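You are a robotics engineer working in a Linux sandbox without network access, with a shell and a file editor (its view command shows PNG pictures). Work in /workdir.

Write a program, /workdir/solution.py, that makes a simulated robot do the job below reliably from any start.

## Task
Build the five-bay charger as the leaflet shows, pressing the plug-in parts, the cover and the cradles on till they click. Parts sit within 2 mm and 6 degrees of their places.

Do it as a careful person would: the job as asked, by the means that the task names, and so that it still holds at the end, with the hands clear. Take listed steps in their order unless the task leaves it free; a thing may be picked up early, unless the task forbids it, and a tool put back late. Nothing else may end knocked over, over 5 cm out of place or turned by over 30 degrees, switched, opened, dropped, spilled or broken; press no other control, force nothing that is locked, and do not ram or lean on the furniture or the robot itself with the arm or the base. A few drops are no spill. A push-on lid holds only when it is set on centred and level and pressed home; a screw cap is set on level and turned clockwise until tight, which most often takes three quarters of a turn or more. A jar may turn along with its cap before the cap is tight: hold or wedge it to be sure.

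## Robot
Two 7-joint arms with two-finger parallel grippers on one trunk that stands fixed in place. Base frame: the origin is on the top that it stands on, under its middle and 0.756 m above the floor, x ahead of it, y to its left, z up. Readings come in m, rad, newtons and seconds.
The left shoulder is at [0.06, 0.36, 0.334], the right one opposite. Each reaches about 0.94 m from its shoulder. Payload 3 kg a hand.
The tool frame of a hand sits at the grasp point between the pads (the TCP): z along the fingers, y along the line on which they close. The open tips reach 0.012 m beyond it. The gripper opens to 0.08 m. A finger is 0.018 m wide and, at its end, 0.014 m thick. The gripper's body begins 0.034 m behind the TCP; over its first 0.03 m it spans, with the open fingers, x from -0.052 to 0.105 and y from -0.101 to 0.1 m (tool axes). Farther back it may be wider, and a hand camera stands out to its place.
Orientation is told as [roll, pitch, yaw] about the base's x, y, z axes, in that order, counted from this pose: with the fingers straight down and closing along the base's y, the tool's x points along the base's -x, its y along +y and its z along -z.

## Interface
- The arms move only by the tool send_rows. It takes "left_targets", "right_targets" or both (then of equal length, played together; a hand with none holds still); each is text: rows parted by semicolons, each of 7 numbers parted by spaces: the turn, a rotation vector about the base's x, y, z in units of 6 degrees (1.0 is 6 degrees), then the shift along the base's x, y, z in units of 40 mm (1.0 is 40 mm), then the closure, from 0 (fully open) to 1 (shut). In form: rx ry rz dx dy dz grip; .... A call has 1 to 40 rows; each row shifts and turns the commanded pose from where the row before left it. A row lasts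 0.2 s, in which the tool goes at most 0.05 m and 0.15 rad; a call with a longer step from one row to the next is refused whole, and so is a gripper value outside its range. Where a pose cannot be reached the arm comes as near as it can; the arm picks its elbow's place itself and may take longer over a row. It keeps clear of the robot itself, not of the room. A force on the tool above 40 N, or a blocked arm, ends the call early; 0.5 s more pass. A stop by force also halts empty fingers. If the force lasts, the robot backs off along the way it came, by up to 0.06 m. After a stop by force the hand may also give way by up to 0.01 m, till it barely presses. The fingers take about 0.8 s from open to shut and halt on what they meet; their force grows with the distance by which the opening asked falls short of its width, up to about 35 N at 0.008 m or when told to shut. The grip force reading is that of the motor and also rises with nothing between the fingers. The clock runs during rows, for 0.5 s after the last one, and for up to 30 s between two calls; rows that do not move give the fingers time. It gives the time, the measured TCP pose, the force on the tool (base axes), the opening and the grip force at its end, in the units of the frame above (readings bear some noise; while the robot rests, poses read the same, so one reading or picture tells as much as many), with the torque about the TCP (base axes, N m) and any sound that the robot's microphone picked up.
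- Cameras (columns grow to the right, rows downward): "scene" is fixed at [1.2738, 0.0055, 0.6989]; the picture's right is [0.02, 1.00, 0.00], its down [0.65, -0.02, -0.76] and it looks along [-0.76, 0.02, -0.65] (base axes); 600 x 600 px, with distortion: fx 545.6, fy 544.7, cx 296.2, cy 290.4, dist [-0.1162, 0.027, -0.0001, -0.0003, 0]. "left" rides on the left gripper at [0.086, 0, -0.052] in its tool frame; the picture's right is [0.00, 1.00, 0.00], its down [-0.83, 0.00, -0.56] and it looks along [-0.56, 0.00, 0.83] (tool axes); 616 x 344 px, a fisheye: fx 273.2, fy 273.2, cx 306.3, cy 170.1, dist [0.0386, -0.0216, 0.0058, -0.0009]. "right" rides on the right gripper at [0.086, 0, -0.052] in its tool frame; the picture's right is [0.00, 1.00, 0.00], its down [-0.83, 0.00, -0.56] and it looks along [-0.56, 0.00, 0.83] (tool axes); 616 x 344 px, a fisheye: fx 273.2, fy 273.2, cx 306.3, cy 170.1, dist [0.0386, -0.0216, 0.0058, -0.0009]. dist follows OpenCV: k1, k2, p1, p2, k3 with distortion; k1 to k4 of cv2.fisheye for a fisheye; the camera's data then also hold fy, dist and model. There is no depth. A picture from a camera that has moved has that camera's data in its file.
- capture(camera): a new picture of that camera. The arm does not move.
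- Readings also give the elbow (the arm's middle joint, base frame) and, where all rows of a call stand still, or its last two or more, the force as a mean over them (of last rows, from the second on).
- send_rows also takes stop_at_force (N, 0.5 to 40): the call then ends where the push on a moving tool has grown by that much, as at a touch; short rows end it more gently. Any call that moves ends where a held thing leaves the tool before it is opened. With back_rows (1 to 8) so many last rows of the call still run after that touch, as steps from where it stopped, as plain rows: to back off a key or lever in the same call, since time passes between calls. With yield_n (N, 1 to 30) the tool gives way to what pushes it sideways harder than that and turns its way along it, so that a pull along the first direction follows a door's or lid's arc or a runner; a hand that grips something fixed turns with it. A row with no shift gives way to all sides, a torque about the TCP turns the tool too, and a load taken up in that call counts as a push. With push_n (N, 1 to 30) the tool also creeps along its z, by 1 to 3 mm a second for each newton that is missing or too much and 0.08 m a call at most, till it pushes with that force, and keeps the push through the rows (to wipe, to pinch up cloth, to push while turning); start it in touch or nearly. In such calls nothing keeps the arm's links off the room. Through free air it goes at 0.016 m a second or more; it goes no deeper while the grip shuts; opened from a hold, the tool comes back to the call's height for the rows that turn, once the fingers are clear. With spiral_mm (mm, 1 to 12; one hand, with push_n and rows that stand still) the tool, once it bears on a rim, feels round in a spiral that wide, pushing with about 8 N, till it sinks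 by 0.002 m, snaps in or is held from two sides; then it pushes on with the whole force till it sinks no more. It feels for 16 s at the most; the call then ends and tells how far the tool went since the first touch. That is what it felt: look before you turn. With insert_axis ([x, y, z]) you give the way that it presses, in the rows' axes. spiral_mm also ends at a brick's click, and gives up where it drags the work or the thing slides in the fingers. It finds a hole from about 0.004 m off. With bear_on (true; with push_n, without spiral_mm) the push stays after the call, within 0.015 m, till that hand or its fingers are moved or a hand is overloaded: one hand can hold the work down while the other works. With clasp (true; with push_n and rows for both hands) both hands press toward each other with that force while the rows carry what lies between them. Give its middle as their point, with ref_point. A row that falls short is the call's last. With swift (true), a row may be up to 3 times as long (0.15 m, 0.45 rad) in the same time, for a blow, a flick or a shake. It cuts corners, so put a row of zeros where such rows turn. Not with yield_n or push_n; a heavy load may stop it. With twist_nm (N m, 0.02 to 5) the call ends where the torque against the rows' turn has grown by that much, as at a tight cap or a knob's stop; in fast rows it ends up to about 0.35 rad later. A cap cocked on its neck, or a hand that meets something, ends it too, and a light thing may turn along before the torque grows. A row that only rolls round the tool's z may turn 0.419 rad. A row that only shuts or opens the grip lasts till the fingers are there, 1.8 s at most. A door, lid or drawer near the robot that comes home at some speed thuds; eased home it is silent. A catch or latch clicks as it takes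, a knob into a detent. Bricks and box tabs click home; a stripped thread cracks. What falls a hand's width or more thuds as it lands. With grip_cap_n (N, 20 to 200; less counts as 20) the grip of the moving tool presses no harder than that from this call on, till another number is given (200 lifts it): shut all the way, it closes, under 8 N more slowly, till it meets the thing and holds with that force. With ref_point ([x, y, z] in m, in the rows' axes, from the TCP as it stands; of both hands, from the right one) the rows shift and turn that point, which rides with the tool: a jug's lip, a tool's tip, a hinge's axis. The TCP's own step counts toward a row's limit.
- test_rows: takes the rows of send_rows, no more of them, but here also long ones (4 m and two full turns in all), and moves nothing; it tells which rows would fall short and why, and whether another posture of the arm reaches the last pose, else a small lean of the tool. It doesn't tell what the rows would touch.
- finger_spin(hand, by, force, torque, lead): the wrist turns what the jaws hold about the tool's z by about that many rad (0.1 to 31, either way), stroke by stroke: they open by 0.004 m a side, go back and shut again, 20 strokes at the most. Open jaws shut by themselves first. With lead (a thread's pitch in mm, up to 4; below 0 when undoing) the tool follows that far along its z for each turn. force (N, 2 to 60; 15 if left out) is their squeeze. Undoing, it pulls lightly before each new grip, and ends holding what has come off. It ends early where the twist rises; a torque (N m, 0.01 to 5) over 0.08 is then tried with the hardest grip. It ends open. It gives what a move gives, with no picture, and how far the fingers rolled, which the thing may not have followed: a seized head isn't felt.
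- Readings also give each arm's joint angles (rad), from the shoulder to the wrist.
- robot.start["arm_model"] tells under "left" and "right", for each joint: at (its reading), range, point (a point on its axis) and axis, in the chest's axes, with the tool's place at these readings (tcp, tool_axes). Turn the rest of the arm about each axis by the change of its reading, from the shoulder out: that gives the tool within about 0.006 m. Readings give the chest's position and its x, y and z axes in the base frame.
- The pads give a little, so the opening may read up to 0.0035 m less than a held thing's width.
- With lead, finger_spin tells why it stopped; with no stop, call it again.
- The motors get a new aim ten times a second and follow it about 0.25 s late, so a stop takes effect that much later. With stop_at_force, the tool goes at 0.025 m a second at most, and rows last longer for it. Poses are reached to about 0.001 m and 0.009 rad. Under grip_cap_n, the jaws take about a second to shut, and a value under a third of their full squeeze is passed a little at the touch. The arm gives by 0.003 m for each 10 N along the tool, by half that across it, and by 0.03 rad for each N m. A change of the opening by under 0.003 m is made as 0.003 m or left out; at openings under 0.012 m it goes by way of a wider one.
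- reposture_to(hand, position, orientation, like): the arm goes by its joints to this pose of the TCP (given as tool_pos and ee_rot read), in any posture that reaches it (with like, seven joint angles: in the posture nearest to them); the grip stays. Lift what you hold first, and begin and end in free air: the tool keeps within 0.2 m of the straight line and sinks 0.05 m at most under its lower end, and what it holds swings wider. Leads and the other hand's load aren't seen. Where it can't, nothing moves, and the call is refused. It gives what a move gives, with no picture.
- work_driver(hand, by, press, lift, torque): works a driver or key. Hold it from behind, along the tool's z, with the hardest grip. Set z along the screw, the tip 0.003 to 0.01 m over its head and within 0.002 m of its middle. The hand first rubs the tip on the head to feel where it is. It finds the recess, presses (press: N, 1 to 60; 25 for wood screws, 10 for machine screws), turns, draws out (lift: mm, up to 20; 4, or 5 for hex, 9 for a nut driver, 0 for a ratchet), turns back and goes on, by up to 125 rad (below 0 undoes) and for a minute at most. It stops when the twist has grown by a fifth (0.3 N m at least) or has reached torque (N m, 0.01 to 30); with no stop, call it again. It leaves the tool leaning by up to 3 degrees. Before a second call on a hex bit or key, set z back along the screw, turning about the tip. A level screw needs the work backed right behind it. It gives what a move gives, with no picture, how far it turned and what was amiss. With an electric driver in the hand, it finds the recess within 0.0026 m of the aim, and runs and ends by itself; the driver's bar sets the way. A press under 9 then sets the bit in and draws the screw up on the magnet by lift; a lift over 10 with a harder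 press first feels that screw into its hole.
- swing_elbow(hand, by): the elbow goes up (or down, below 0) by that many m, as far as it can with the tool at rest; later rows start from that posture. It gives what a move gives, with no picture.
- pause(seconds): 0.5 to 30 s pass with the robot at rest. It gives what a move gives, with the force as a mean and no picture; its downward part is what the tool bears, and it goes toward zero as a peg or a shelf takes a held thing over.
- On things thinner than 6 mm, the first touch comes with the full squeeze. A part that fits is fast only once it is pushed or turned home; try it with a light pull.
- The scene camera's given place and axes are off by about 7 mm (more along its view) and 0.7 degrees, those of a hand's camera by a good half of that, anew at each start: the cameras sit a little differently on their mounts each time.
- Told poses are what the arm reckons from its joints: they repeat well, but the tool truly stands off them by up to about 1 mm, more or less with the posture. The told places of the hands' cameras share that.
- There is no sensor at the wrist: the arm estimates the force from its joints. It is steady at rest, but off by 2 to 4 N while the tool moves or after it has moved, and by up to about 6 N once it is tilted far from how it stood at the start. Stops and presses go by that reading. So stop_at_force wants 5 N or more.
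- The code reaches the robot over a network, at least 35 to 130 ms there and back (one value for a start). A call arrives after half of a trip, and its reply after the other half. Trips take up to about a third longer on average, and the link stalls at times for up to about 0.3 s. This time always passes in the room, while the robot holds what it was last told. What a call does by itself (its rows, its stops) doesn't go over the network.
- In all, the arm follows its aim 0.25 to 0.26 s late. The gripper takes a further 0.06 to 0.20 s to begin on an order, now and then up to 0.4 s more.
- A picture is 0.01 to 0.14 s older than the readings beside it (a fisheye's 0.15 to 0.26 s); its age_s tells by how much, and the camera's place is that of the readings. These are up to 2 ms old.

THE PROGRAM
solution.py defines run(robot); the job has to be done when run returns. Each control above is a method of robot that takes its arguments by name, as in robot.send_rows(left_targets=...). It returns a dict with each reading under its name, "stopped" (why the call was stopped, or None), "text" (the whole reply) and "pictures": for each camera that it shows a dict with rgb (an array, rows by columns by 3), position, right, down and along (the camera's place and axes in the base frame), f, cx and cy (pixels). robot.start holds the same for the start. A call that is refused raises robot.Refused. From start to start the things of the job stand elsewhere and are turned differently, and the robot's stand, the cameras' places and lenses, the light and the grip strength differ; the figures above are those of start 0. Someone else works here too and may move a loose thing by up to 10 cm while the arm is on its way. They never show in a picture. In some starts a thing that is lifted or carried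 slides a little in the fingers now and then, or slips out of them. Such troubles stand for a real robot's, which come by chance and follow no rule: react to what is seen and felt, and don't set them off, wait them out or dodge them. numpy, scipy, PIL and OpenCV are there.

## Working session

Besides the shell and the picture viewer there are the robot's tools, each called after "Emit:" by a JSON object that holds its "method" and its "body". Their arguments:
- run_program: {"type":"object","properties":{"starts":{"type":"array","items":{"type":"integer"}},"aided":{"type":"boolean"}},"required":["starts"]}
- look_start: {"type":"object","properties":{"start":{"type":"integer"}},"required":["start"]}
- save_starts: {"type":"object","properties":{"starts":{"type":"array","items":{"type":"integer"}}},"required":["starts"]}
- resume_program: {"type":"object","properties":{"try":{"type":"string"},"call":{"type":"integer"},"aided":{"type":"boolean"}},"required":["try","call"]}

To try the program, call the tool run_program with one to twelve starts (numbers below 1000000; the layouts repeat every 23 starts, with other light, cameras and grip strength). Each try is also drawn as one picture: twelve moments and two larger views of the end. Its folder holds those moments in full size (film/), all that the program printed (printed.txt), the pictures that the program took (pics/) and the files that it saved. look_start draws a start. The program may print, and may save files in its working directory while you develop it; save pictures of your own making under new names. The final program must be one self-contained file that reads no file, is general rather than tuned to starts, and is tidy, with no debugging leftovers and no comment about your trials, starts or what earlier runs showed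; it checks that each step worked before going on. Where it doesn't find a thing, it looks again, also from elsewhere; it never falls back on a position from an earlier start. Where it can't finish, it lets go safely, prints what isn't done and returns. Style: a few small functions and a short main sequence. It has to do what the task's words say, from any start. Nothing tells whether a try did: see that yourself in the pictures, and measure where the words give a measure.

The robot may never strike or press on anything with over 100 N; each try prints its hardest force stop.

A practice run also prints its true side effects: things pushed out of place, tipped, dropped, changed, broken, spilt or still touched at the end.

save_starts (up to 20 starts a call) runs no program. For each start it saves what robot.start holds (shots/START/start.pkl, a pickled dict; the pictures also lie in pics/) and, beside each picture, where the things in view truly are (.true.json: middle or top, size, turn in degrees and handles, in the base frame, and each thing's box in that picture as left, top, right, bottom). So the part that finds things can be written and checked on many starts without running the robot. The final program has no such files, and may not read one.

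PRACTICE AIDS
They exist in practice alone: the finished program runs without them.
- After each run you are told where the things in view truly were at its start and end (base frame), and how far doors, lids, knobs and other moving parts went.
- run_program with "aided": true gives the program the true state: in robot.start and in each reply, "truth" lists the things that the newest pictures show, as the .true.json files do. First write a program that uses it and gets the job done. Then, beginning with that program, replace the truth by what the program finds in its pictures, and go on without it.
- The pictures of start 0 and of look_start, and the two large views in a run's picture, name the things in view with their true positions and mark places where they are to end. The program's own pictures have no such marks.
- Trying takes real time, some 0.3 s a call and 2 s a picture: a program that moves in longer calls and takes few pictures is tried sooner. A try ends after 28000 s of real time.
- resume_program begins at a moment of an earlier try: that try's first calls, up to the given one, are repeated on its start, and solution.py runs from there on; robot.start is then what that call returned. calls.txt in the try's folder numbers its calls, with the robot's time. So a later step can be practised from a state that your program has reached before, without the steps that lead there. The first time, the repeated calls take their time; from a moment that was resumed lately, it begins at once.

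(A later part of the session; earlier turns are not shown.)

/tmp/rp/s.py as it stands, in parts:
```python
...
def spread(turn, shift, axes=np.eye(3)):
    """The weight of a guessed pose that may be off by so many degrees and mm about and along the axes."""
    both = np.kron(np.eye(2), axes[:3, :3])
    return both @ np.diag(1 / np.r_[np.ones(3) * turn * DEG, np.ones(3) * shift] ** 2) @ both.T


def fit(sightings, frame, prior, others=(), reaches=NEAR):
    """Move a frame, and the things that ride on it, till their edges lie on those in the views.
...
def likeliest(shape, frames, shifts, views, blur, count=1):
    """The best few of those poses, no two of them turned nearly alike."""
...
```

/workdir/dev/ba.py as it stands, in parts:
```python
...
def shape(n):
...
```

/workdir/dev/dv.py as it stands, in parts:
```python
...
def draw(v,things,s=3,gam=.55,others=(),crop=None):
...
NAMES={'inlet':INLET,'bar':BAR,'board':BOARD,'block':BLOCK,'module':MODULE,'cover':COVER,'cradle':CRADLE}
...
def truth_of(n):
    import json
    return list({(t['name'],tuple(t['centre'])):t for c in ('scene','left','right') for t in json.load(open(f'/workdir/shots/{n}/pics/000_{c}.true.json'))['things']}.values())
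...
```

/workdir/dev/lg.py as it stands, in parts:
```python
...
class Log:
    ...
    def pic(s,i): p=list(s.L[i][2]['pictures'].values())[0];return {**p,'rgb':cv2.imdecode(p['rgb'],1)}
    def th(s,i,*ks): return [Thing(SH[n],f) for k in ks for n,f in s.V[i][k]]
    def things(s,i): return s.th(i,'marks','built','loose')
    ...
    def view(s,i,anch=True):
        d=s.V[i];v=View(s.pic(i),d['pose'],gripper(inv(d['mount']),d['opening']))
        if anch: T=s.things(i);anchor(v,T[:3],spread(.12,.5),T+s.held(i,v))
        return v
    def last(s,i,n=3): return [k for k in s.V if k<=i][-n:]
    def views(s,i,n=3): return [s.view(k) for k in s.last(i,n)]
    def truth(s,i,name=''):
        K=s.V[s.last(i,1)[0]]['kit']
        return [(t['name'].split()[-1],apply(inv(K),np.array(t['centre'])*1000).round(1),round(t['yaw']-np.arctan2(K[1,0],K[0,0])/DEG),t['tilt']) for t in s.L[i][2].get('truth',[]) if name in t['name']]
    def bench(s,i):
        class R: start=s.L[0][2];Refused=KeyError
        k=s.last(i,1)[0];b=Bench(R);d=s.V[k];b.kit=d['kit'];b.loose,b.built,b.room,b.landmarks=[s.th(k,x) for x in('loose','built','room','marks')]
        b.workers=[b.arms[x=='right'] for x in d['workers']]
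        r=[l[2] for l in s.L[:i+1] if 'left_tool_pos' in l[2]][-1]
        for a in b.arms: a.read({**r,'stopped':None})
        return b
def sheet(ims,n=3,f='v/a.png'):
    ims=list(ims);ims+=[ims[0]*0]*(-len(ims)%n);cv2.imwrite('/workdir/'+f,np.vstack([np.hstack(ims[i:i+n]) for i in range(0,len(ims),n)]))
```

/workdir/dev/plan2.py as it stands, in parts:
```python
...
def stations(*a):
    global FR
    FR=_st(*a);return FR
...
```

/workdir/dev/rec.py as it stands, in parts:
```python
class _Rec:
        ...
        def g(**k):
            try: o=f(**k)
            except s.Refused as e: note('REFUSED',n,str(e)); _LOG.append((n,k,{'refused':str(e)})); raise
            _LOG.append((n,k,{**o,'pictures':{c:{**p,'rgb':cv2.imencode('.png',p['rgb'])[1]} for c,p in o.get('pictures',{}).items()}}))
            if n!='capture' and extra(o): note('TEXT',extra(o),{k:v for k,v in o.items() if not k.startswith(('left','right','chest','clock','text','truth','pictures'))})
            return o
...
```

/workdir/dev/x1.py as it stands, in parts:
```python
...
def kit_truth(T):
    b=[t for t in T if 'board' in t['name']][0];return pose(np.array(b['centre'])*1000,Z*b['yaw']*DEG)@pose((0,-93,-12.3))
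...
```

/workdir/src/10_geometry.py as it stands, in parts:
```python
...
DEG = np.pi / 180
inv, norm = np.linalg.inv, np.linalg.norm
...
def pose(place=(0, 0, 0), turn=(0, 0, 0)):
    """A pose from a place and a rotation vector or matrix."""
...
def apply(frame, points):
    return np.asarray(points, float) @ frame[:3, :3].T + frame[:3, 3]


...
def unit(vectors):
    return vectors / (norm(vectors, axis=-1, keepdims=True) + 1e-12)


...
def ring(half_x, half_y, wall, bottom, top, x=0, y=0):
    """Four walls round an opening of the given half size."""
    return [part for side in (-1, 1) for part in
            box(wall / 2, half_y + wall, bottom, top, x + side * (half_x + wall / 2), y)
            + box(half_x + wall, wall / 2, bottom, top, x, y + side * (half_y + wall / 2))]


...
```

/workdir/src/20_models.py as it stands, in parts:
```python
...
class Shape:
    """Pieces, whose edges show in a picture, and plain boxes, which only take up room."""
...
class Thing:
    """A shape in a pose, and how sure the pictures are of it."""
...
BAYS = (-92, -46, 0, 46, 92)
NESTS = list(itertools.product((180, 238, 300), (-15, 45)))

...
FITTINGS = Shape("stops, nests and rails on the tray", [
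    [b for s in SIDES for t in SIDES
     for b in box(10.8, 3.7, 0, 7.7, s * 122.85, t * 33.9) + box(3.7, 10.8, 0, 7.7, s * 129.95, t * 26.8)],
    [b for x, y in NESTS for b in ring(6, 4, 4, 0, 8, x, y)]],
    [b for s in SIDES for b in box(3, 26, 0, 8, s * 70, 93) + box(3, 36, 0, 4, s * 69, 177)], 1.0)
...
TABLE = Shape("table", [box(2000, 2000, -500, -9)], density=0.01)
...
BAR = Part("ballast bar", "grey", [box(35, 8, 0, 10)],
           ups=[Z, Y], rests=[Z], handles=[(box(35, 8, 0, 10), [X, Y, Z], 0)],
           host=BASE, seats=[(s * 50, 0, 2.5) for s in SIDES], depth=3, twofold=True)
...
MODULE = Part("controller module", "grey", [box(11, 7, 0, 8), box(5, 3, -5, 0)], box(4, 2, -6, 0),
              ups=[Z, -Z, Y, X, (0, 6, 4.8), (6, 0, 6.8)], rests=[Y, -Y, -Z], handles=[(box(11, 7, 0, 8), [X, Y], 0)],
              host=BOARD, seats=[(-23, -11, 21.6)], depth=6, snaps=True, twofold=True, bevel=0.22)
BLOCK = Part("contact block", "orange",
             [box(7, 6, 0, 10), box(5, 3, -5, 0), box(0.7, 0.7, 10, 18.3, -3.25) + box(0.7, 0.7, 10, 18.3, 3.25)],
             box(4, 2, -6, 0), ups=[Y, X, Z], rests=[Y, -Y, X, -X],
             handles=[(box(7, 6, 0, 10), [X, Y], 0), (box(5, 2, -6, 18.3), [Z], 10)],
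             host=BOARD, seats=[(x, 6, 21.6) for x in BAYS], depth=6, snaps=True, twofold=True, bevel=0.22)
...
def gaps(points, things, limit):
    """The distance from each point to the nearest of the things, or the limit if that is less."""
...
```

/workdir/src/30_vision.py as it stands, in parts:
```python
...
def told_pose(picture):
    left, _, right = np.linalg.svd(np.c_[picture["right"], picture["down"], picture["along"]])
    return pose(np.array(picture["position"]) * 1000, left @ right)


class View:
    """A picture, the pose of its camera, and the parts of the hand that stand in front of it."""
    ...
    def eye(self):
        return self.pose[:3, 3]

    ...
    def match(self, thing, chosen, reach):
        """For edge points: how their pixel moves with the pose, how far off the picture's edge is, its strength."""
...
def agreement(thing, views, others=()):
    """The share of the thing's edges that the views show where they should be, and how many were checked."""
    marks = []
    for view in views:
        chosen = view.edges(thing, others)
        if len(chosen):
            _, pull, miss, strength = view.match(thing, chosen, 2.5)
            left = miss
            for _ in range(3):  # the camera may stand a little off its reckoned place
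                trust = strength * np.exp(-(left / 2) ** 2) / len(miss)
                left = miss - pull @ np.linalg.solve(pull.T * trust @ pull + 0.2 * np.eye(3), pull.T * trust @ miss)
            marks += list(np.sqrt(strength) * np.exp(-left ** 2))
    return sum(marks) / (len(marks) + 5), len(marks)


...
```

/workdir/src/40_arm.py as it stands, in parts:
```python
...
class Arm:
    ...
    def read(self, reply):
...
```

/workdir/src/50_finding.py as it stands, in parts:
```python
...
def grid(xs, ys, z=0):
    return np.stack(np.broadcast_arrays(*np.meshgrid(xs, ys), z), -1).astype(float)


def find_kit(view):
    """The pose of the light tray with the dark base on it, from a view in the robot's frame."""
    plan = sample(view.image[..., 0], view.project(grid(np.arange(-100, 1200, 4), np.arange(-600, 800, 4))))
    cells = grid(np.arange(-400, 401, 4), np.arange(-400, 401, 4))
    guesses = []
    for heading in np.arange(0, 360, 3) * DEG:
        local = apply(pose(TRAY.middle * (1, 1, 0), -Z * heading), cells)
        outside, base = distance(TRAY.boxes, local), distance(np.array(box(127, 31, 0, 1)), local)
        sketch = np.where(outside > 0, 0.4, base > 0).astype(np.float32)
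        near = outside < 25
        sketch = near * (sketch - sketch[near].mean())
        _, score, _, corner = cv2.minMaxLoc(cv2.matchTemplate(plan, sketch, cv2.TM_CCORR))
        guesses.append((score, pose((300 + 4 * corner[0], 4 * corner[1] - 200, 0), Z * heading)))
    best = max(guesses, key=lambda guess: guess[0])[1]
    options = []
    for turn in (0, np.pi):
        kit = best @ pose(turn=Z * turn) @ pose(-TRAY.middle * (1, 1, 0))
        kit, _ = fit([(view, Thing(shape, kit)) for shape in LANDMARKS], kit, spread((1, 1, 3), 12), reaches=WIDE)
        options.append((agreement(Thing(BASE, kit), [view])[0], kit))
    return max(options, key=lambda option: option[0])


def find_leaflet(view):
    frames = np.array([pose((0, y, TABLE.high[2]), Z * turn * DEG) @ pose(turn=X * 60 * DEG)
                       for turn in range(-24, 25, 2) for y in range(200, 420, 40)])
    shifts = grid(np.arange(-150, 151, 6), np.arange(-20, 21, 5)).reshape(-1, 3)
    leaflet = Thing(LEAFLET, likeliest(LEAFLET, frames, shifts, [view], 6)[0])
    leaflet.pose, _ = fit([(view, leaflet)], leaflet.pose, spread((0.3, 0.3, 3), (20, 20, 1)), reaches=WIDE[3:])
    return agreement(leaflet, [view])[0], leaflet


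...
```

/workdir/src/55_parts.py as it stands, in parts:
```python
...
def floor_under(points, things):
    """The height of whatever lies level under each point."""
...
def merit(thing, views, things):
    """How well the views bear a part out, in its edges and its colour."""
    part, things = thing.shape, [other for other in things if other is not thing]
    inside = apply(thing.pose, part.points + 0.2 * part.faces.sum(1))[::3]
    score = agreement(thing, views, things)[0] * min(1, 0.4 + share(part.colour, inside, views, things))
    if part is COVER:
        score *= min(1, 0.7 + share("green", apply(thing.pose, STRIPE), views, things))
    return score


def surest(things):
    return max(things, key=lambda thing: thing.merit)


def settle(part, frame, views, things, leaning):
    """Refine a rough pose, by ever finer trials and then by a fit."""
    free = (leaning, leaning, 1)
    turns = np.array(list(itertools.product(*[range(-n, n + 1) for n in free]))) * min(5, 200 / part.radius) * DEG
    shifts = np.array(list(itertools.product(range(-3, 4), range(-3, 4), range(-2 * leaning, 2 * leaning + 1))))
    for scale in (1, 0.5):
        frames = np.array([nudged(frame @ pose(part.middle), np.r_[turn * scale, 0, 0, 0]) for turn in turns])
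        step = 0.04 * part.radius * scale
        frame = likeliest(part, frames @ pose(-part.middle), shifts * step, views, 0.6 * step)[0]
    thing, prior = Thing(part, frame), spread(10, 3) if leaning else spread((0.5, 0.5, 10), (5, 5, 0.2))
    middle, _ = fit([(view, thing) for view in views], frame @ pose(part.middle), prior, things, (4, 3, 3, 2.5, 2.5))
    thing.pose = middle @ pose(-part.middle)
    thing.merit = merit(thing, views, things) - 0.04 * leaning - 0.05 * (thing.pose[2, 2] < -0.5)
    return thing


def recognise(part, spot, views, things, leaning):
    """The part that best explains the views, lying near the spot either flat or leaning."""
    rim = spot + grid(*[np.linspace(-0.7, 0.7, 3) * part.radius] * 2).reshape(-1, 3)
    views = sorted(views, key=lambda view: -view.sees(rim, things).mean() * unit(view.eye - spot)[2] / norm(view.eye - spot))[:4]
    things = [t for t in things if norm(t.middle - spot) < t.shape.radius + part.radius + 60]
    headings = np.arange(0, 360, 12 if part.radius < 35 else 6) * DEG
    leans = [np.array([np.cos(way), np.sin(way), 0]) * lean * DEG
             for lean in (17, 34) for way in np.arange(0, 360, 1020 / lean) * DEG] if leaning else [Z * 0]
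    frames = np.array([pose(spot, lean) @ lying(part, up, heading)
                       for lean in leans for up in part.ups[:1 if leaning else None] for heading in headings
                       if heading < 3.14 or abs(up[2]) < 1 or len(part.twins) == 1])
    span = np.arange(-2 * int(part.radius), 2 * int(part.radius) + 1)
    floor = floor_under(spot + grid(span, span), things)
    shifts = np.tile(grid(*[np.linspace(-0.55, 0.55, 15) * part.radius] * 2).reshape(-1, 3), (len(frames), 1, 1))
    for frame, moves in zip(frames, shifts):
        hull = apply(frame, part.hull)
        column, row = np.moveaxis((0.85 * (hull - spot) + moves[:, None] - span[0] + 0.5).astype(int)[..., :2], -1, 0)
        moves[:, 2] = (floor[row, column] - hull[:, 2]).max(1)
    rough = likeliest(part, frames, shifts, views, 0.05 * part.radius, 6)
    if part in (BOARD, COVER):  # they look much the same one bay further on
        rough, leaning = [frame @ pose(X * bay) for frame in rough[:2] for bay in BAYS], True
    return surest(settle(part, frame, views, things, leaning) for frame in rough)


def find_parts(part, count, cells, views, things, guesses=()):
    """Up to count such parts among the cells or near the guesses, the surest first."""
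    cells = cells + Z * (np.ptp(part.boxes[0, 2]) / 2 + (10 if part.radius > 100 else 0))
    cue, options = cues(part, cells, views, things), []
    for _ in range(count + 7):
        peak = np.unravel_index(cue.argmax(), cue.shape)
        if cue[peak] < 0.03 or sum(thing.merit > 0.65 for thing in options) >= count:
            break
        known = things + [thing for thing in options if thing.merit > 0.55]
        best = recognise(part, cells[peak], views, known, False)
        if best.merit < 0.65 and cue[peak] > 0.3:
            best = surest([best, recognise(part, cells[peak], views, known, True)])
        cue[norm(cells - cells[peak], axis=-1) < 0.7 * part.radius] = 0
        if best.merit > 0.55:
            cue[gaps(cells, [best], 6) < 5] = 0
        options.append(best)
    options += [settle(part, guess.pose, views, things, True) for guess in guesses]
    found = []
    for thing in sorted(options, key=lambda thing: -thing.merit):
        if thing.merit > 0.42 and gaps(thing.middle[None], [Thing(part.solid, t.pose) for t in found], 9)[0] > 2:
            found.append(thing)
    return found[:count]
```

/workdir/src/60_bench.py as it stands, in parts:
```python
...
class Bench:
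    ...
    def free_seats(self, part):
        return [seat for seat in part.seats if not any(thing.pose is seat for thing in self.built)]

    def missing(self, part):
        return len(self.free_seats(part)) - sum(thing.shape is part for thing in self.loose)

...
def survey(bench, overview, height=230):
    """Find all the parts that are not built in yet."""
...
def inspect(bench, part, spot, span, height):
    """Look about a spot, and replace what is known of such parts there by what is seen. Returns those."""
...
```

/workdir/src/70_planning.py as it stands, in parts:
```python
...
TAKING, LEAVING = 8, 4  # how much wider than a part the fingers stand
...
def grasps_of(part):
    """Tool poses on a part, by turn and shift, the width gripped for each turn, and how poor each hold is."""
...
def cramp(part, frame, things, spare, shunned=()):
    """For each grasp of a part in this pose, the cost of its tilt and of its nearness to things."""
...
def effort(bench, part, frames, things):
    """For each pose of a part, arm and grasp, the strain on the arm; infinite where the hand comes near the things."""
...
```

```bash
cd /workdir; cp -r src src_bak2; cat > dev/insp.py <<'E'
# replay all inspections of logged runs
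exec(open('/workdir/dev/lg.py').read())
import re
def note(*a): pass
def cmp(th,G,i):
    P=G.truth(i,th.shape.name.split()[-1])
    if not P: return 'NOTRUTH',None
    p=min(P,key=lambda p:norm(p[1]-th.middle));m=360/len(th.shape.twins)
    dy=(np.arctan2(th.pose[1,0],th.pose[0,0])/DEG-p[2]+m/2)%m-m/2 if abs(th.pose[2,0])<.8 else 0;dt=np.arccos(np.clip(th.pose[2,2],-1,1))/DEG-p[3]
    bad=norm(th.middle-p[1])>2.5 or abs(dy)>4 or abs(dt)>3
    return '%.2f'%th.merit+('!![%s dy%.0f dt%.0f t%d]'%((th.middle-p[1]).round(1),dy,dt,p[3]) if bad else ''),bad
for run in sys.argv[1:]:
    only=[int(x) for x in run.split(':')[1:]];G=Log(run.split(':')[0]);print('\n==',run,end=' ');t=time.time()
    for l in open(G.dir+'/notes.txt'):
        m=re.match(r'\[(\d+)\] inspect ([a-z ]+) \[(.*?)\] (\d+)',l)
        if m and (not only or int(m[1]) in only):
            i=int(m[1]);b=G.bench(i);b.views=lambda *a:G.views(i)
            F=inspect(b,SH[m[2]],np.array(m[3].split(),float),int(m[4]),0)
            o=[cmp(f,G,i) for f in F];print((str(i) if not o or any(x[1] for x in o) else '')+m[2].split()[-1][:2]+(','.join(x[0] for x in o).lstrip('0') or 'NONE'),end=' ',flush=True)
        m=re.match(r'\[(\d+)\] survey',l)
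        if m and (not only or int(m[1]) in only):
            i=int(m[1]);b=G.bench(i);ks=G.last(i,15);b.views=lambda *a:[G.view(ks.pop(0)) for _ in range(3)]
            k=max(j for j in range(i) if G.L[j][1].get('camera')=='scene');p=G.pic(k)
            survey(b,View(p,inv(find_kit(View(p,told_pose(p)))[1])@told_pose(p)))
            print('SURVEY',i,[p.name for p in NAMES.values() if b.missing(p)],*[f.shape.name.split()[-1][:2]+min((cmp(f,G,j) for j in G.last(i,15)),key=lambda o:2 if o[1] is None else o[1])[0].lstrip('0') for f in b.loose],end=' | ',flush=True)
    print('%.0fs'%(time.time()-t),end='')
E
cat > dev/p2.sh <<'E'
# p2.sh script args... : split args over two processes
export OMP_NUM_THREADS=1 OPENBLAS_NUM_THREADS=1; s=$1; shift; A=(); B=(); n=0; for x in "$@"; do if ((n++%2)); then B+=($x); else A+=($x); fi; done
python3 $s ${A[@]} > /tmp/o1 2>&1 & python3 $s ${B[@]} > /tmp/o2 2>&1; wait; cat /tmp/o1 /tmp/o2 | sed 's/  */ /g'
E
python3 - <<'E'
import re
def sub(f,a,b):
    s=open(f).read();assert s.count(a)==1,(f,a);open(f,'w').write(s.replace(a,b))
f='/workdir/src/30_vision.py'
sub(f,'''    """The share of the thing's edges that the views show where they should be, and how many were checked."""
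    marks = []
''','''    """The share of the thing's edges that the views show where they should be. Its far ends count most."""
    marks, weights = [], []
''')
sub(f,'''    return sum(marks) / (len(marks) + 5), len(marks)
''','''            weights += list(400 + norm(thing.shape.points[chosen] - thing.shape.middle, axis=1) ** 2)
    return np.dot(marks, weights) / (sum(weights) + 2500)
''')
f='/workdir/src/50_finding.py'
sub(f,'[view])[0], kit','[view]), kit');sub(f,'[view])[0], leaflet','[view]), leaflet')
f='/workdir/src/55_parts.py'
sub(f,'agreement(thing, views, things)[0]','agreement(thing, views, things)')
sub(f,'''def surest(''','''def oddness(thing, things):
    """A discount on a part's merit for leaning, and for floating over or sinking into what is under it."""
    lean = np.arccos(min(1, (abs(thing.shape.ups) @ abs(thing.pose[2, :3])).max()))
    others = [other for other in things if other is not thing] + [Thing(TABLE, np.eye(4))]
    gap = gaps(apply(thing.pose, thing.shape.hull), others, 5).min()
    return min(lean, 0.08) + np.clip(0.1 * (abs(gap) - 1.5), 0, 0.3)


def surest(''')
sub(f,'- 0.04 * leaning - 0.05 * (thing.pose[2, 2] < -0.5)','- oddness(thing, things)')
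sub(f,'np.linspace(-0.55, 0.55, 15) * part.radius]','np.arange(-reach, reach + 1) * 0.08 * part.radius]')
sub(f,'''    floor = floor_under(spot + grid(span, span), things)
''','''    floor, reach = floor_under(spot + grid(span, span), things), 12 if part is BAR else 7
''')
sub(f,'''    found = []
    for thing in sorted(options''','''    for thing in options:
        thing.merit = merit(thing, views, things) - oddness(thing, things)
    found = []
    for thing in sorted(options''')
E
bash dev/p2.sh dev/insp.py 012_start{17,5,14,8}
```

```text
== 012_start17 SURVEY 60 [] bo.76 co.65 cr.71 cr.71 cr.65 cr.64 cr.52 in.71 bl.61 bl.60 bl.59 bl.59 bl.57 ba.78 ba.65 mo.57 | in.66 98baNONE 105baNONE 111baNONE 117baNONE 67s
== 012_start14 SURVEY 61 [] bo.81 co.70 cr.77 cr.75 cr.72 cr.68 cr.61 in.60 bl.68 bl.66 bl.65 bl.60 bl.59 ba.84 ba.83 mo.60!![[-0.5 -1.7 0.5] dy5 dt0 t0] | in.74 ba.73 ba.86 bo.83 mo.62 mo.49 mo.56 mo.56 51s
== 012_start5 SURVEY 61 [] bo.74 co.69 cr.68 cr.67 cr.57!![[ 0.4 -1.5 -4. ] dy0 dt167 t0] cr.46 cr.43!![[136.1 66. -1.4] dy49 dt167 t0] in.78 bl.60 bl.59 bl.58 bl.58 bl.57 ba.78 ba.71 mo.60 | in.74 ba.69 ba.60 bo.75 mo.60 222mo.52!![[ 1.2 -1.2 -5.6] dy1 dt-178 t180] 251moNONE 284mo.43!![[ 0.7 0.1 -5.1] dy-1 dt-177 t180] 65s
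== 012_start8 SURVEY 61 [] bo.72 co.73 cr.68 cr.67 cr.66 cr.63 cr.62 in.84 bl.68 bl.67 bl.63 bl.61 bl.58 ba.83 ba.78 mo.53!![[-0.7 -5.2 0. ] dy0 dt0 t90] | in.76 ba.64 ba.71 bo.77 mo.50 mo.49 mo.49 mo.51 59s
```

```bash
cd /workdir; cat > dev/ed.py <<'E'
def sub(f,a,b):
    import glob
    f=glob.glob('/workdir/src/%s*'%f)[0];s=open(f).read();assert s.count(a)==1,(f,a,s.count(a));open(f,'w').write(s.replace(a,b))
E
cat > /tmp/a.py <<'E'
exec(open('/workdir/dev/ed.py').read())
sub('55','''"""A discount on a part's merit for leaning, and for floating over or sinking into what is under it."""''','''"""A discount on a part's merit for leaning, lying upside down, floating, or sinking into what is under it."""''')
sub('55','return min(lean, 0.08) +','return min(lean, 0.08) + 0.05 * (thing.pose[2, 2] < -0.5) +')
exec(open('/workdir/dev/lg.py').read())
ims=[]
for run,i,part,spot in (('012_start8',187,MODULE,[100.8,-99.3,2]),('012_start5',191,MODULE,[383,30.5,-6])):
    G=Log(run);b=G.bench(i);V=G.views(i);b.views=lambda *a:V
    t=inspect(b,part,np.array(spot),16,0);print(G.truth(i,'module'))
    ims+=[draw(v,t,4,crop=(t[0].middle,150)) for v in V]
print(G.truth(50,'cradle'))
for k in G.last(61,15)[6:9]:
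    v=G.view(k);ims.append(draw(v,[],1.5,crop=(np.array([-290,-30,5]),150)))
sheet(ims)
E
python3 /tmp/a.py
```

```text
  inspect controller module [100.8 -99.3   2. ] 16 (array([102.1, -93.2,   2. ]), np.float64(0.5))
[('module', array([101.7, -93.7,   1.6]), -104, 90)]
  inspect controller module [383.   30.5  -6. ] 16 (array([384.2,  30.4,  -2. ]), np.float64(0.56))
[('module', array([383.6,  30.8,  -3. ]), -9, 180)]
[('cradle', array([-105.1,  -69.5,   13.5]), -49, 0), ('cradle', array([-315.4,  -19.9,   13.5]), 73, 0), ('cradle', array([-318.1,  -86.4,    8.5]), -90, 27), ('cradle', array([-204.8,   56. ,   13.5]), 0, 0), ('cradle', array([-356.1,  141.9,   12.5]), 123, 26)]
```

View /workdir/v/a.png

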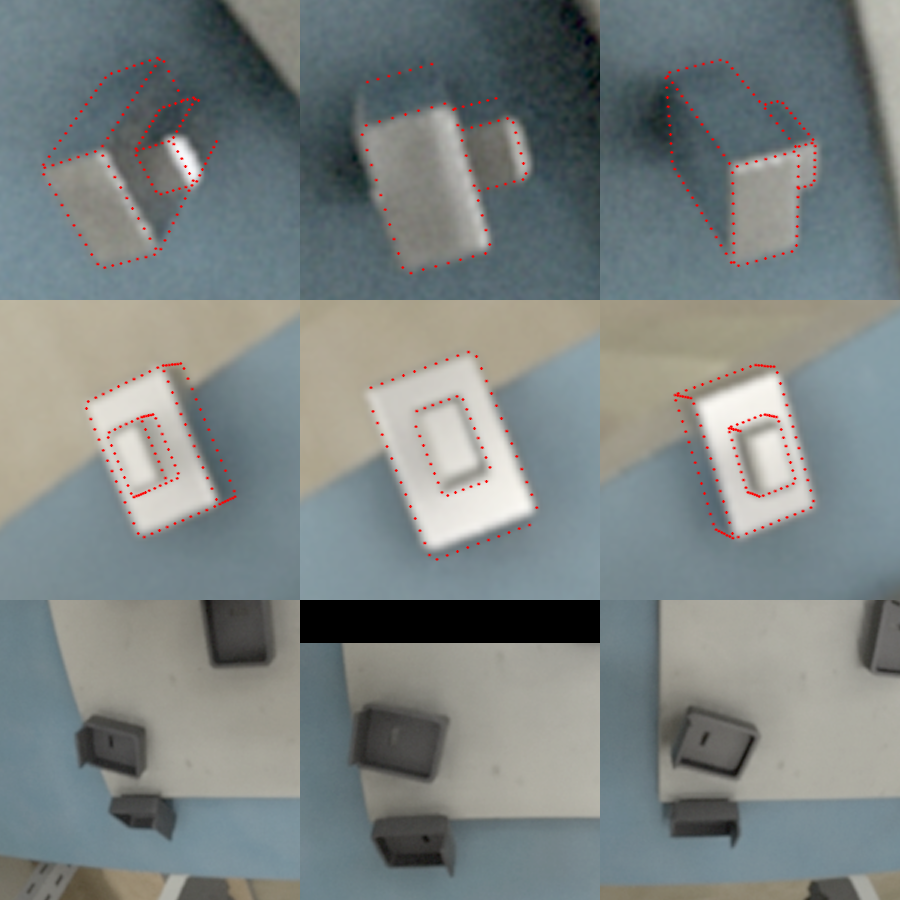

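```bash
cd /workdir; cat > /tmp/a.py <<'E'
exec(open('/workdir/dev/lg.py').read())
for run,i,part,spot in (('012_start8',187,MODULE,[100.8,-99.3,2]),('012_start0',460,BLOCK,[275,-94,-3])):
    G=Log(run);b=G.bench(i);V=G.views(i);b.views=lambda *a:V
    t,=inspect(b,part,np.array(spot),16,0);print(t.pose,[apply(inv(b.kit),a.pivots[0])-t.middle for a in b.arms],[a.side for a in b.workers])
    seats=[s@w for s in b.free_seats(part) for w in part.twins]
    fr,c=stations(b,t,seats);g,w,p=grasps_of(part)
    cr=cramp(part,t.pose,b.things(t)+b.room,TAKING).min(1);ef=effort(b,part,t.pose[None],[])[0]
    for k in range(len(g)):
        T=t.pose@g[k,0]
        if T[2,2]<-.55: print(k,w[k],T[:3,2],'cam',T[2,0].round(1),cr[k].round(1),ef[:,k],'ok at',np.flatnonzero(np.isfinite(c[:,:,k].min((1,2))))[:6])
for n in range(23):
    T=truth_of(n);K=kit_truth(T);S=np.array([[60,360],[60,-360]])
    print(n,'sh',apply(inv(K),[60,360,0])[:2].round(),[(t['name'].split()[-1][:3],int(d),int((t['yaw']-np.degrees(np.arctan2(*(c-S[norm(S-c,axis=1).argmin()])[::-1]))+90)%180-90),t['tilt']) for t in T for c in [np.array(t['centre'][:2])*1000] for d in [norm(S-c,axis=1).min()] if d>790])
E
python3 /tmp/a.py | sed 's/  */ /g'
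```

```text
 inspect controller module [100.8 -99.3 2. ] 16 (array([102.1, -93.2, 2. ]), np.float64(0.5))
[[ 0. -0.97 -0.24 102.36]
 [ 0. 0.24 -0.97 -92.23]
 [ 1. 0. 0. 1.97]
 [ 0. 0. 0. 1. ]] [array([-282.07, 668.71, 324.77]), array([-872.46, 256.6 , 324.77])] ['left', 'right']
116 14.0 [ 0.18 0.74 -0.64] cam -0.8 inf [inf inf] ok at [1 2 3 4 6 7]
117 14.0 [ 0.18 0.74 -0.64] cam 0.8 0.7 [inf inf] ok at [2 7]
118 14.0 [ 0.15 0.62 -0.77] cam -0.6 inf [inf inf] ok at [ 1 2 6 8 10 12]
119 14.0 [ 0.15 0.62 -0.77] cam 0.6 0.5 [inf inf] ok at []
120 14.0 [ 0.12 0.49 -0.87] cam -0.5 0.3 [inf inf] ok at []
121 14.0 [ 0.12 0.49 -0.87] cam 0.5 0.3 [inf inf] ok at []
122 14.0 [ 0.08 0.33 -0.94] cam -0.3 0.1 [inf inf] ok at []
123 14.0 [ 0.08 0.33 -0.94] cam 0.3 0.1 [0.47 inf] ok at [0]
124 14.0 [ 0.04 0.17 -0.98] cam -0.2 0.0 [inf inf] ok at []
125 14.0 [ 0.04 0.17 -0.98] cam 0.2 0.0 [ 0. inf] ok at [0]
126 14.0 [-0. -0. -1.] cam 0.0 0.0 [inf inf] ok at []
127 14.0 [-0. -0. -1.] cam -0.0 0.0 [ 0. inf] ok at [0]
128 14.0 [-0.04 -0.17 -0.98] cam 0.2 0.0 [inf inf] ok at []
129 14.0 [-0.04 -0.17 -0.98] cam -0.2 0.0 [ 0. inf] ok at [0]
130 14.0 [-0.08 -0.33 -0.94] cam 0.3 0.1 [inf inf] ok at []
131 14.0 [-0.08 -0.33 -0.94] cam -0.3 0.1 [0.02 inf] ok at [0]
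132 14.0 [-0.12 -0.49 -0.87] cam 0.5 0.3 [inf inf] ok at []
133 14.0 [-0.12 -0.49 -0.87] cam -0.5 inf [0.06 inf] ok at []
134 14.0 [-0.16 -0.62 -0.77] cam 0.6 inf [1.24 inf] ok at []
135 14.0 [-0.16 -0.62 -0.77] cam -0.6 inf [inf inf] ok at [101]
136 14.0 [-0.19 -0.74 -0.64] cam 0.8 inf [0.41 inf] ok at []
137 14.0 [-0.19 -0.74 -0.64] cam -0.8 inf [inf inf] ok at [ 92 101]
 inspect contact block [275 -94 -3] 16 (array([275.2, -93.6, -3. ]), np.float64(0.74))
[[ -0.62 0. -0.79 280.02]
 [ -0.79 -0. 0.62 -97.44]
 [ 0. 1. 0. -2.96]
 [ 0. 0. 0. 1. ]] [array([-525.69, 648.4 , 332.89]), array([-955.61, 70.85, 332.89])] ['left', 'right']
26 14.0 [-0.6 0.47 -0.64] cam -0.8 inf [inf inf] ok at []
27 14.0 [-0.6 0.47 -0.64] cam 0.8 1.2 [inf inf] ok at [42 43 44 45]
28 14.0 [-0.51 0.4 -0.77] cam -0.6 inf [inf inf] ok at []
29 14.0 [-0.51 0.4 -0.77] cam 0.6 1.2 [inf inf] ok at [23 24 25 32 34 41]
30 14.0 [-0.39 0.31 -0.87] cam -0.5 1.2 [inf inf] ok at [32 34 39 42 43 44]
31 14.0 [-0.39 0.31 -0.87] cam 0.5 1.2 [inf inf] ok at [23 24 25 32 34 36]
32 14.0 [-0.27 0.21 -0.94] cam -0.3 1.2 [inf inf] ok at [23 27 32 33 34 35]
33 14.0 [-0.27 0.21 -0.94] cam 0.3 1.2 [inf inf] ok at [23 24 25 26 27 28]
34 14.0 [-0.14 0.11 -0.98] cam -0.2 1.3 [inf inf] ok at [23 24 25 26 27 28]
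35 14.0 [-0.14 0.11 -0.98] cam 0.2 1.3 [inf inf] ok at [23 24 25 26 27 28]
36 14.0 [-0. 0. -1.] cam -0.0 1.3 [inf inf] ok at [23 24 25 26 27 28]
37 14.0 [-0. 0. -1.] cam 0.0 1.3 [inf inf] ok at [23 24 25 26 27 28]
38 14.0 [ 0.14 -0.11 -0.99] cam 0.2 1.3 [inf inf] ok at [23 24 25 26 27 28]
39 14.0 [ 0.14 -0.11 -0.99] cam -0.2 1.3 [inf inf] ok at [23 24 25 26 27 28]
40 14.0 [ 0.27 -0.21 -0.94] cam 0.3 inf [0.01 inf] ok at [23 24 25 26 27 28]
41 14.0 [ 0.27 -0.21 -0.94] cam -0.3 inf [0.01 inf] ok at [26 27 28 29 33 36]
42 14.0 [ 0.39 -0.31 -0.87] cam 0.5 inf [0.01 inf] ok at [24 26 28 29 30 31]
43 14.0 [ 0.39 -0.31 -0.87] cam -0.5 inf [0.01 inf] ok at [26 28 36 37 38 40]
44 14.0 [ 0.5 -0.4 -0.77] cam 0.6 inf [0.02 inf] ok at [ 4 26 28 29 30 31]
45 14.0 [ 0.5 -0.4 -0.77] cam -0.6 inf [inf inf] ok at [ 3 4 11 13 15 17]
46 14.0 [ 0.6 -0.47 -0.64] cam 0.8 inf [0.29 inf] ok at [ 4 36 37 38 39]
47 14.0 [ 0.6 -0.47 -0.64] cam -0.8 inf [inf inf] ok at [ 3 4 11 13 14 15]
188 24.3 [ 0.47 0.6 -0.64] cam -0.8 inf [inf inf] ok at [ 95 96 97 104 106 113]
189 24.3 [ 0.47 0.6 -0.64] cam 0.8 1.6 [inf inf] ok at [35 36 45 46]
190 24.3 [ 0.4 0.51 -0.77] cam -0.6 inf [inf inf] ok at [114 115 116 117]
191 24.3 [ 0.4 0.51 -0.77] cam 0.6 1.8 [inf inf] ok at [23 25 26 27 28 35]
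192 24.3 [ 0.31 0.39 -0.87] cam -0.5 inf [inf inf] ok at [23 25 35 36 37 45]
193 24.3 [ 0.31 0.39 -0.87] cam 0.5 inf [inf inf] ok at [23 25 26 27 28 35]
194 24.3 [ 0.21 0.27 -0.94] cam -0.3 1.2 [inf inf] ok at [23 24 25 26 30 35]
195 24.3 [ 0.21 0.27 -0.94] cam 0.3 1.2 [inf inf] ok at [23 24 25 26 27 28]
196 24.3 [ 0.11 0.14 -0.98] cam -0.2 1.9 [inf inf] ok at [23 24 25 26 27 28]
197 24.3 [ 0.11 0.14 -0.98] cam 0.2 1.9 [inf inf] ok at [23 24 25 26 27 28]
198 24.3 [-0. 0. -1.] cam 0.0 2.1 [inf inf] ok at [23 24 25 26 27 28]
199 24.3 [-0. 0. -1.] cam -0.0 2.1 [inf inf] ok at [23 24 25 26 27 28]
200 24.3 [-0.11 -0.14 -0.98] cam 0.2 inf [inf inf] ok at [23 24 25 26 27 28]
201 24.3 [-0.11 -0.14 -0.98] cam -0.2 inf [inf inf] ok at [23 24 25 26 27 28]
202 24.3 [-0.21 -0.27 -0.94] cam 0.3 inf [inf inf] ok at [23 24 25 26 27 28]
203 24.3 [-0.21 -0.27 -0.94] cam -0.3 inf [inf inf] ok at [24 29 30 31 32 36]
204 24.3 [-0.31 -0.39 -0.87] cam 0.5 inf [inf inf] ok at [29 31 32 33 34 37]
205 24.3 [-0.31 -0.39 -0.87] cam -0.5 inf [inf inf] ok at [29 31 39 40 41 42]
206 24.3 [-0.4 -0.5 -0.77] cam 0.6 inf [inf inf] ok at [29 31 32 33 34 38]
207 24.3 [-0.4 -0.5 -0.77] cam -0.6 inf [inf inf] ok at [150 151 152 153]
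208 24.3 [-0.47 -0.6 -0.64] cam 0.8 inf [inf inf] ok at [39 40 41 42]
209 24.3 [-0.47 -0.6 -0.64] cam -0.8 inf [inf inf] ok at [131 132 133 140 142 149]
0 sh [-247. 557.] [('blo', 792, 52, 90), ('blo', 835, -76, 90), ('blo', 802, -59, 90)]
1 sh [-340. 538.] [('blo', 814, -82, 90), ('blo', 830, 70, 90), ('blo', 791, 75, 90), ('mod', 805, 52, 0)]
2 sh [-135. 564.] []
3 sh [-307. 583.] []
4 sh [-195. 575.] [('blo', 793, -5, 90)]
5 sh [-264. 551.] [('blo', 793, -63, 90), ('mod', 830, 29, 180)]
6 sh [-202. 579.] []
7 sh [-323. 576.] [('blo', 871, 52, 90), ('blo', 849, 13, 90), ('blo', 799, -9, 90)]
8 sh [-181. 575.] []
9 sh [-324. 519.] [('blo', 818, -66, 90), ('blo', 823, 14, 90), ('blo', 838, 5, 90)]
10 sh [-287. 482.] []
11 sh [-225. 556.] []
12 sh [-236. 575.] [('blo', 794, -71, 90), ('mod', 846, -41, 0)]
13 sh [-259. 533.] [('blo', 805, -74, 90), ('blo', 828, -16, 90)]
14 sh [-306. 520.] [('blo', 843, 35, 90), ('mod', 876, -75, 0)]
15 sh [-324. 515.] [('blo', 811, 36, 90), ('blo', 872, 46, 90), ('blo', 793, -41, 90)]
16 sh [-192. 536.] []
17 sh [-323. 583.] [('blo', 864, 8, 90), ('mod', 791, -30, 0)]
18 sh [-257. 585.] [('blo', 807, -72, 90), ('blo', 816, 5, 90)]
19 sh [-173. 564.] []
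20 sh [-235. 571.] [('blo', 826, 57, 90)]
21 sh [-216. 575.] [('blo', 794, -51, 90), ('blo', 802, -15, 90), ('blo', 828, -50, 90)]
22 sh [-225. 533.] [('blo', 792, 52, 90)]
```

```bash
cd /workdir; cat > dev/slide2.py <<'E'
# error of the pick's own estimate of the in-hand pose (no visual update), at each later picture
exec(open('/workdir/dev/lg.py').read())
for run in sys.argv[1:]:
    G=Log(run);print('\n==',run,end=' ');L=None
    for i,d in G.V.items():
        if not d['load']: L=None;continue
        if L is None: L=d['load'][0];print('|',i,L[0].split()[-1][:2],end=' ');first=1
        th=Thing(SH[L[0]],d['tool']@L[1]);T=[t for t in G.L[i][2]['truth'] if L[0].split()[-1] in t['name']]
        t=min(T,key=lambda t:norm(np.array(t['centre'])*1000-th.middle));e=np.array(t['centre'])*1000-th.middle;dt=t['tilt']-np.arccos(min(1,th.pose[2,2]))/DEG
        h=unit(np.cross(d['tool'][:3,1],Z));e=np.array([e@h,e@d['tool'][:3,1],e[2]])
        if first or norm(e-e0)>2 or abs(dt-dt0)>2: print('%.0f,%.0f,%.0f/%.0f'%(*e+0,dt),end=' ')
        first=0;e0=e;dt0=dt
E
python3 dev/slide2.py 012_start{0,2,3,13} 011_start6 | sed 's/-0/0/g'
```

```text
== 012_start0 | 77 in 2,0,1/0 | 106 ba 0,-1,0/0 | 138 ba 0,0,0/0 | 166 bo 1,0,0/0 | 204 mo 1,0,1/1 | 234 bl 1,0,0/0 | 256 bl 1,1,0/2 1,0,0/0 | 287 bl 0,-1,0/0 | 309 bl 1,0,0/0 | 338 bl 0,-1,0/0 | 360 bl 0,0,-1/1 | 380 bl 0,0,1/0 | 417 bl 2,-1,0/0 | 439 bl 0,-1,0/1 
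== 012_start2 | 77 in 0,0,-2/0 | 108 ba 0,0,-1/0 | 144 ba 0,0,0/0 | 192 bo 1,0,-1/0 | 358 mo 1,0,-2/1 | 389 mo -1,0,-1/6 0,0,-1/3 | 420 bl 1,0,0/0 | 451 bl 1,0,-1/0 | 473 bl 0,0,-1/0 | 504 bl 1,0,0/0 | 526 bl 1,0,0/1 | 557 bl 0,0,-1/0 | 579 bl 1,0,-2/0 | 599 bl -1,0,-1/0 | 621 bl 1,0,-2/0 | 655 bl 0,0,0/1 | 688 bl 1,0,-2/1 | 723 bl 0,0,-1/1 | 752 co 0,0,-1/1 | 781 cr 1,-1,-1/0 | 812 cr 0,0,-1/0 | 841 cr 1,0,0/0 | 869 cr 0,0,-1/0 | 902 cr 1,0,-1/0 | 931 cr 0,0,0/0 | 963 cr 0,0,0/0 | 997 cr 0,0,0/0 1,0,0/-4 
== 012_start3 | 77 in 0,-1,-1/0 | 107 ba -1,0,-1/0 | 141 ba -1,0,-1/0 | 171 bo 0,1,-1/0 | 207 mo 0,-1,1/0 | 238 bl 0,0,0/0 | 260 bl 1,0,0/1 | 296 bl 1,0,0/0 | 316 bl 1,1,-1/0 | 337 bl 0,1,-1/1 | 367 bl -1,0,-1/0 | 389 bl -1,1,-1/0 | 412 bl -1,0,-1/0 | 434 bl 0,1,0/1 | 457 bl 0,-1,-1/0 | 487 bl -1,1,-1/0 | 508 bl -1,-1,0/0 | 542 bl -1,0,-1/1 | 575 bl -2,1,-3/0 | 602 bl 0,0,-1/1 | 634 co 1,1,1/1 | 666 cr 1,1,0/0 | 698 cr 0,0,0/0 | 732 cr 1,0,-1/1 | 762 cr 0,0,0/0 | 814 cr 0,0,-1/0 
== 012_start13 | 79 in -1,0,-2/0 | 112 ba -1,0,-1/0 | 148 ba 1,0,-1/0 | 179 bo -1,0,-1/0 | 210 mo 0,1,0/0 | 239 bl 0,0,-1/0 | 263 bl 1,0,0/0 | 296 bl 0,0,-1/1 | 326 bl 0,0,-1/0 | 347 bl 0,0,1/1 | 382 bl 1,1,0/0 | 404 bl 1,0,-2/1 | 435 bl 0,-1,0/0 | 459 bl 0,0,-2/0 | 479 bl 0,0,0/0 | 512 co 0,0,0/1 | 543 cr 0,0,-1/1 | 572 cr 0,0,0/0 | 607 cr 0,0,0/0 | 638 cr 0,1,0/0 | 673 cr 0,0,-1/0 
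== 011_start6 | 77 in 0,1,0/0 | 113 ba 1,-1,0/1 | 144 ba 1,0,1/0 | 177 bo 0,1,0/0 | 208 mo 0,0,0/0 | 230 mo 1,0,0/0 | 264 bl 1,0,1/0 | 286 bl 0,0,0/1 | 320 bl 0,1,0/0 | 342 bl 0,1,0/0 | 375 bl 0,1,1/0 | 397 bl 0,0,0/0 0,-1,2/-1 | 500 co 0,-45,-1/1 | 536 cr 1,0,0/0 | 565 cr 0,0,1/0 | 594 cr 1,0,0/0 | 625 cr 0,0,0/2 | 660 cr -1,0,1/1 
```

```bash
cd /workdir; cat > /tmp/a.py <<'E'
exec(open('/workdir/dev/lg.py').read())
ims=[];N=Shape('n',[ring(6,4,4,0,8)])
for run,i in (('012_start2',591),('012_start0',228),('012_start13',61),('012_start3',447)):
    G=Log(run);V=G.views(i) if i!=61 else G.views(i,6);T=[t for t in G.things(G.last(i)[-1]) if t.shape is not FITTINGS];o=[]
    for x,y in NESTS:
        f=likeliest(N,pose((x,y,0))[None],grid(np.arange(-7,7,.5),np.arange(-7,7,.5)).reshape(-1,3),V,.6)[0];t=Thing(N,f)
        t.pose,_=fit([(v,t) for v in V],f,spread(.1,(2,2,.1)),T);o.append((t.pose[:2,3].round(1).tolist(),float(round(agreement(t,V,T),2))))
    print(o);ims.append(draw(V[1],[Thing(FITTINGS,I)],2,crop=(np.array([270,15,5]),220)))
sheet(ims,2)
E
python3 /tmp/a.py
```

```text
[([180.0, -15.0], 0.81), ([180.1, 45.0], 0.8), ([238.0, -15.0], 0.82), ([238.1, 44.9], 0.78), ([295.9, -14.9], 0.76), ([296.0, 45.0], 0.72)]
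[([180.0, -15.0], 0.85), ([180.1, 45.0], 0.85), ([238.2, -15.1], 0.88), ([238.2, 45.0], 0.84), ([296.6, -15.1], 0.91), ([296.6, 45.0], 0.85)]
[([180.0, -15.0], 0.88), ([180.0, 45.1], 0.87), ([237.9, -15.0], 0.88), ([237.9, 45.0], 0.88), ([296.0, -15.0], 0.88), ([296.0, 45.0], 0.86)]
[([180.1, -15.0], 0.87), ([180.1, 45.0], 0.88), ([238.0, -15.0], 0.89), ([238.0, 45.0], 0.84), ([295.9, -14.9], 0.9), ([295.9, 45.0], 0.9)]
```

View /workdir/v/a.png

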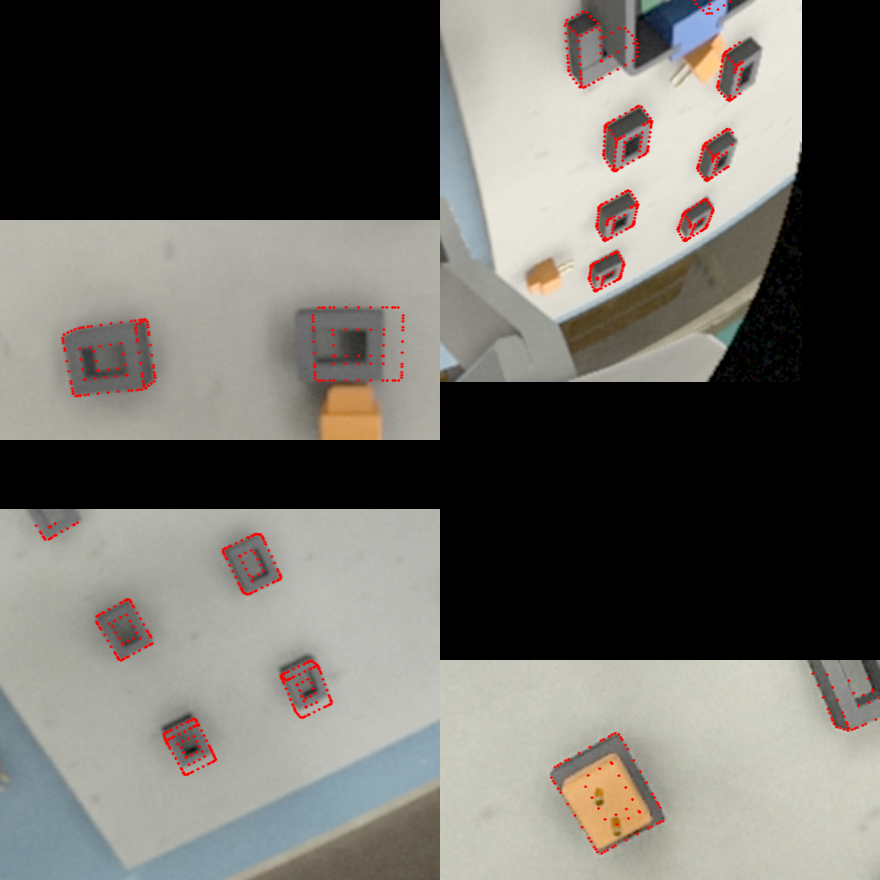

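```bash
cd /workdir; sed -i 's/(180, 238, 300)/(180, 238, 296)/' src/20_models.py; cat > dev/st.py <<'E'
import re,sys,glob,numpy as np,collections
np.set_printoptions(suppress=True,precision=1,linewidth=200)
S=collections.defaultdict(list)
for f in sorted(glob.glob('/workdir/runs/%s*/notes.txt'%sys.argv[1])):
    P=[];sp=0
    for l in open(f):
        A=[np.array(x.split(),float) for x in re.findall(r'\[([-\d. ]+)\]',l)] if re.match(r'\[\d+\] (down|push|SEATED|spiral)',l) else 0
        if ' down ' in l: d=A[1][5];P=[];sp=0
        if '] spiral' in l: sp=1
        if '] push' in l: P.append((A[1],A[2],'snap' in l or 'True' in l))
        if 'SEATED' in l: S[l.split('SEATED ')[1].split(' [')[0]].append(np.r_[d,sp,len(P),P[-1][2],P[-1][0][5],np.hypot(*P[0][1][:2]),P[0][1][2],np.linalg.norm(A[1][:3]),A[1][3:],10*float(l.split()[-1])])
print('down spiral pushes snap end side Fz turn x y z merit')
for k,v in S.items():
    v=np.array(v);w=v[v[:,3]==v[:,3].max()];print(k,len(w),'/',len(v));print(np.array([w.min(0),np.mean(w,0),w.max(0)]))
E
python3 dev/st.py 012
```

```text
down spiral pushes snap end side Fz turn x y z merit
power inlet 8 / 8
[[-0.   0.   1.   0.  -0.1  0.8  9.   0.8 -0.4 -0.5 -0.2  5.9]
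 [ 0.4  0.   1.   0.   0.4  2.5  9.8  1.5  0.1 -0.2 -0.1  6.4]
 [ 0.8  0.   1.   0.   0.9  4.3 11.   2.1  0.5  0.2 -0.1  7.3]]
ballast bar 14 / 14
[[ 0.1  0.   1.   0.  -0.4  1.2  7.3  0.  -0.5 -0.4  0.3  7.4]
 [ 1.1  0.2  1.   0.   0.3  2.8  9.1  0.2 -0.1 -0.2  0.5  7.8]
 [ 3.4  1.   1.   0.   1.   4.7 10.5  0.4  0.3  0.3  0.5  8.1]]
circuit board 7 / 7
[[ 0.1  0.   1.   0.  -0.8  1.7  9.6  0.1  0.  -0.4 -0.   6.2]
 [ 0.6  0.   1.   0.   0.2  3.  10.1  0.3  0.3 -0.1  0.1  6.5]
 [ 1.6  0.   1.   0.   0.6  4.7 10.8  0.6  0.6  0.2  0.2  6.9]]
controller module 5 / 13
[[ 2.8  0.   1.   1.  -2.9  6.3 24.5  1.6 -0.2 -0.6  0.4  6.3]
 [ 4.7  0.6  1.   1.  -1.1  8.5 28.7  3.3  0.2 -0.2  0.7  6.7]
 [ 6.   1.   1.   1.   0.8 11.3 30.4  6.4  0.4  0.1  1.1  7.1]]
contact block 19 / 21
[[ 0.9  0.   1.   1.  -3.9  3.4 18.4  0.3 -0.1 -0.  -0.   6.2]
 [ 2.   0.1  1.   1.  -0.9 10.  29.4  0.9  0.1  0.1  0.3  7.1]
 [ 5.5  1.   1.   1.   0.8 14.6 31.4  2.   0.5  0.2  0.6  7.7]]
cover 3 / 3
[[ 0.5  0.   1.   1.  -3.1 12.7 28.2  3.5  0.5 -1.   0.1  6.5]
 [ 0.9  0.   1.   1.  -2.  13.2 29.8  3.7  0.7 -0.9  0.2  6.7]
 [ 1.2  0.   1.   1.  -1.4 13.9 31.1  3.9  0.8 -0.8  0.4  6.9]]
cradle 14 / 17
[[ 1.9  0.   1.   1.   0.2  8.2 28.1  0.1 -0.6 -0.4 -1.6  4.7]
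 [ 2.4  0.1  1.   1.   0.8 11.7 29.4  1.2 -0.   0.1  0.6  6.6]
 [ 4.7  1.   1.   1.   1.3 16.7 31.1  6.7  0.7  2.1  1.5  8. ]]
```

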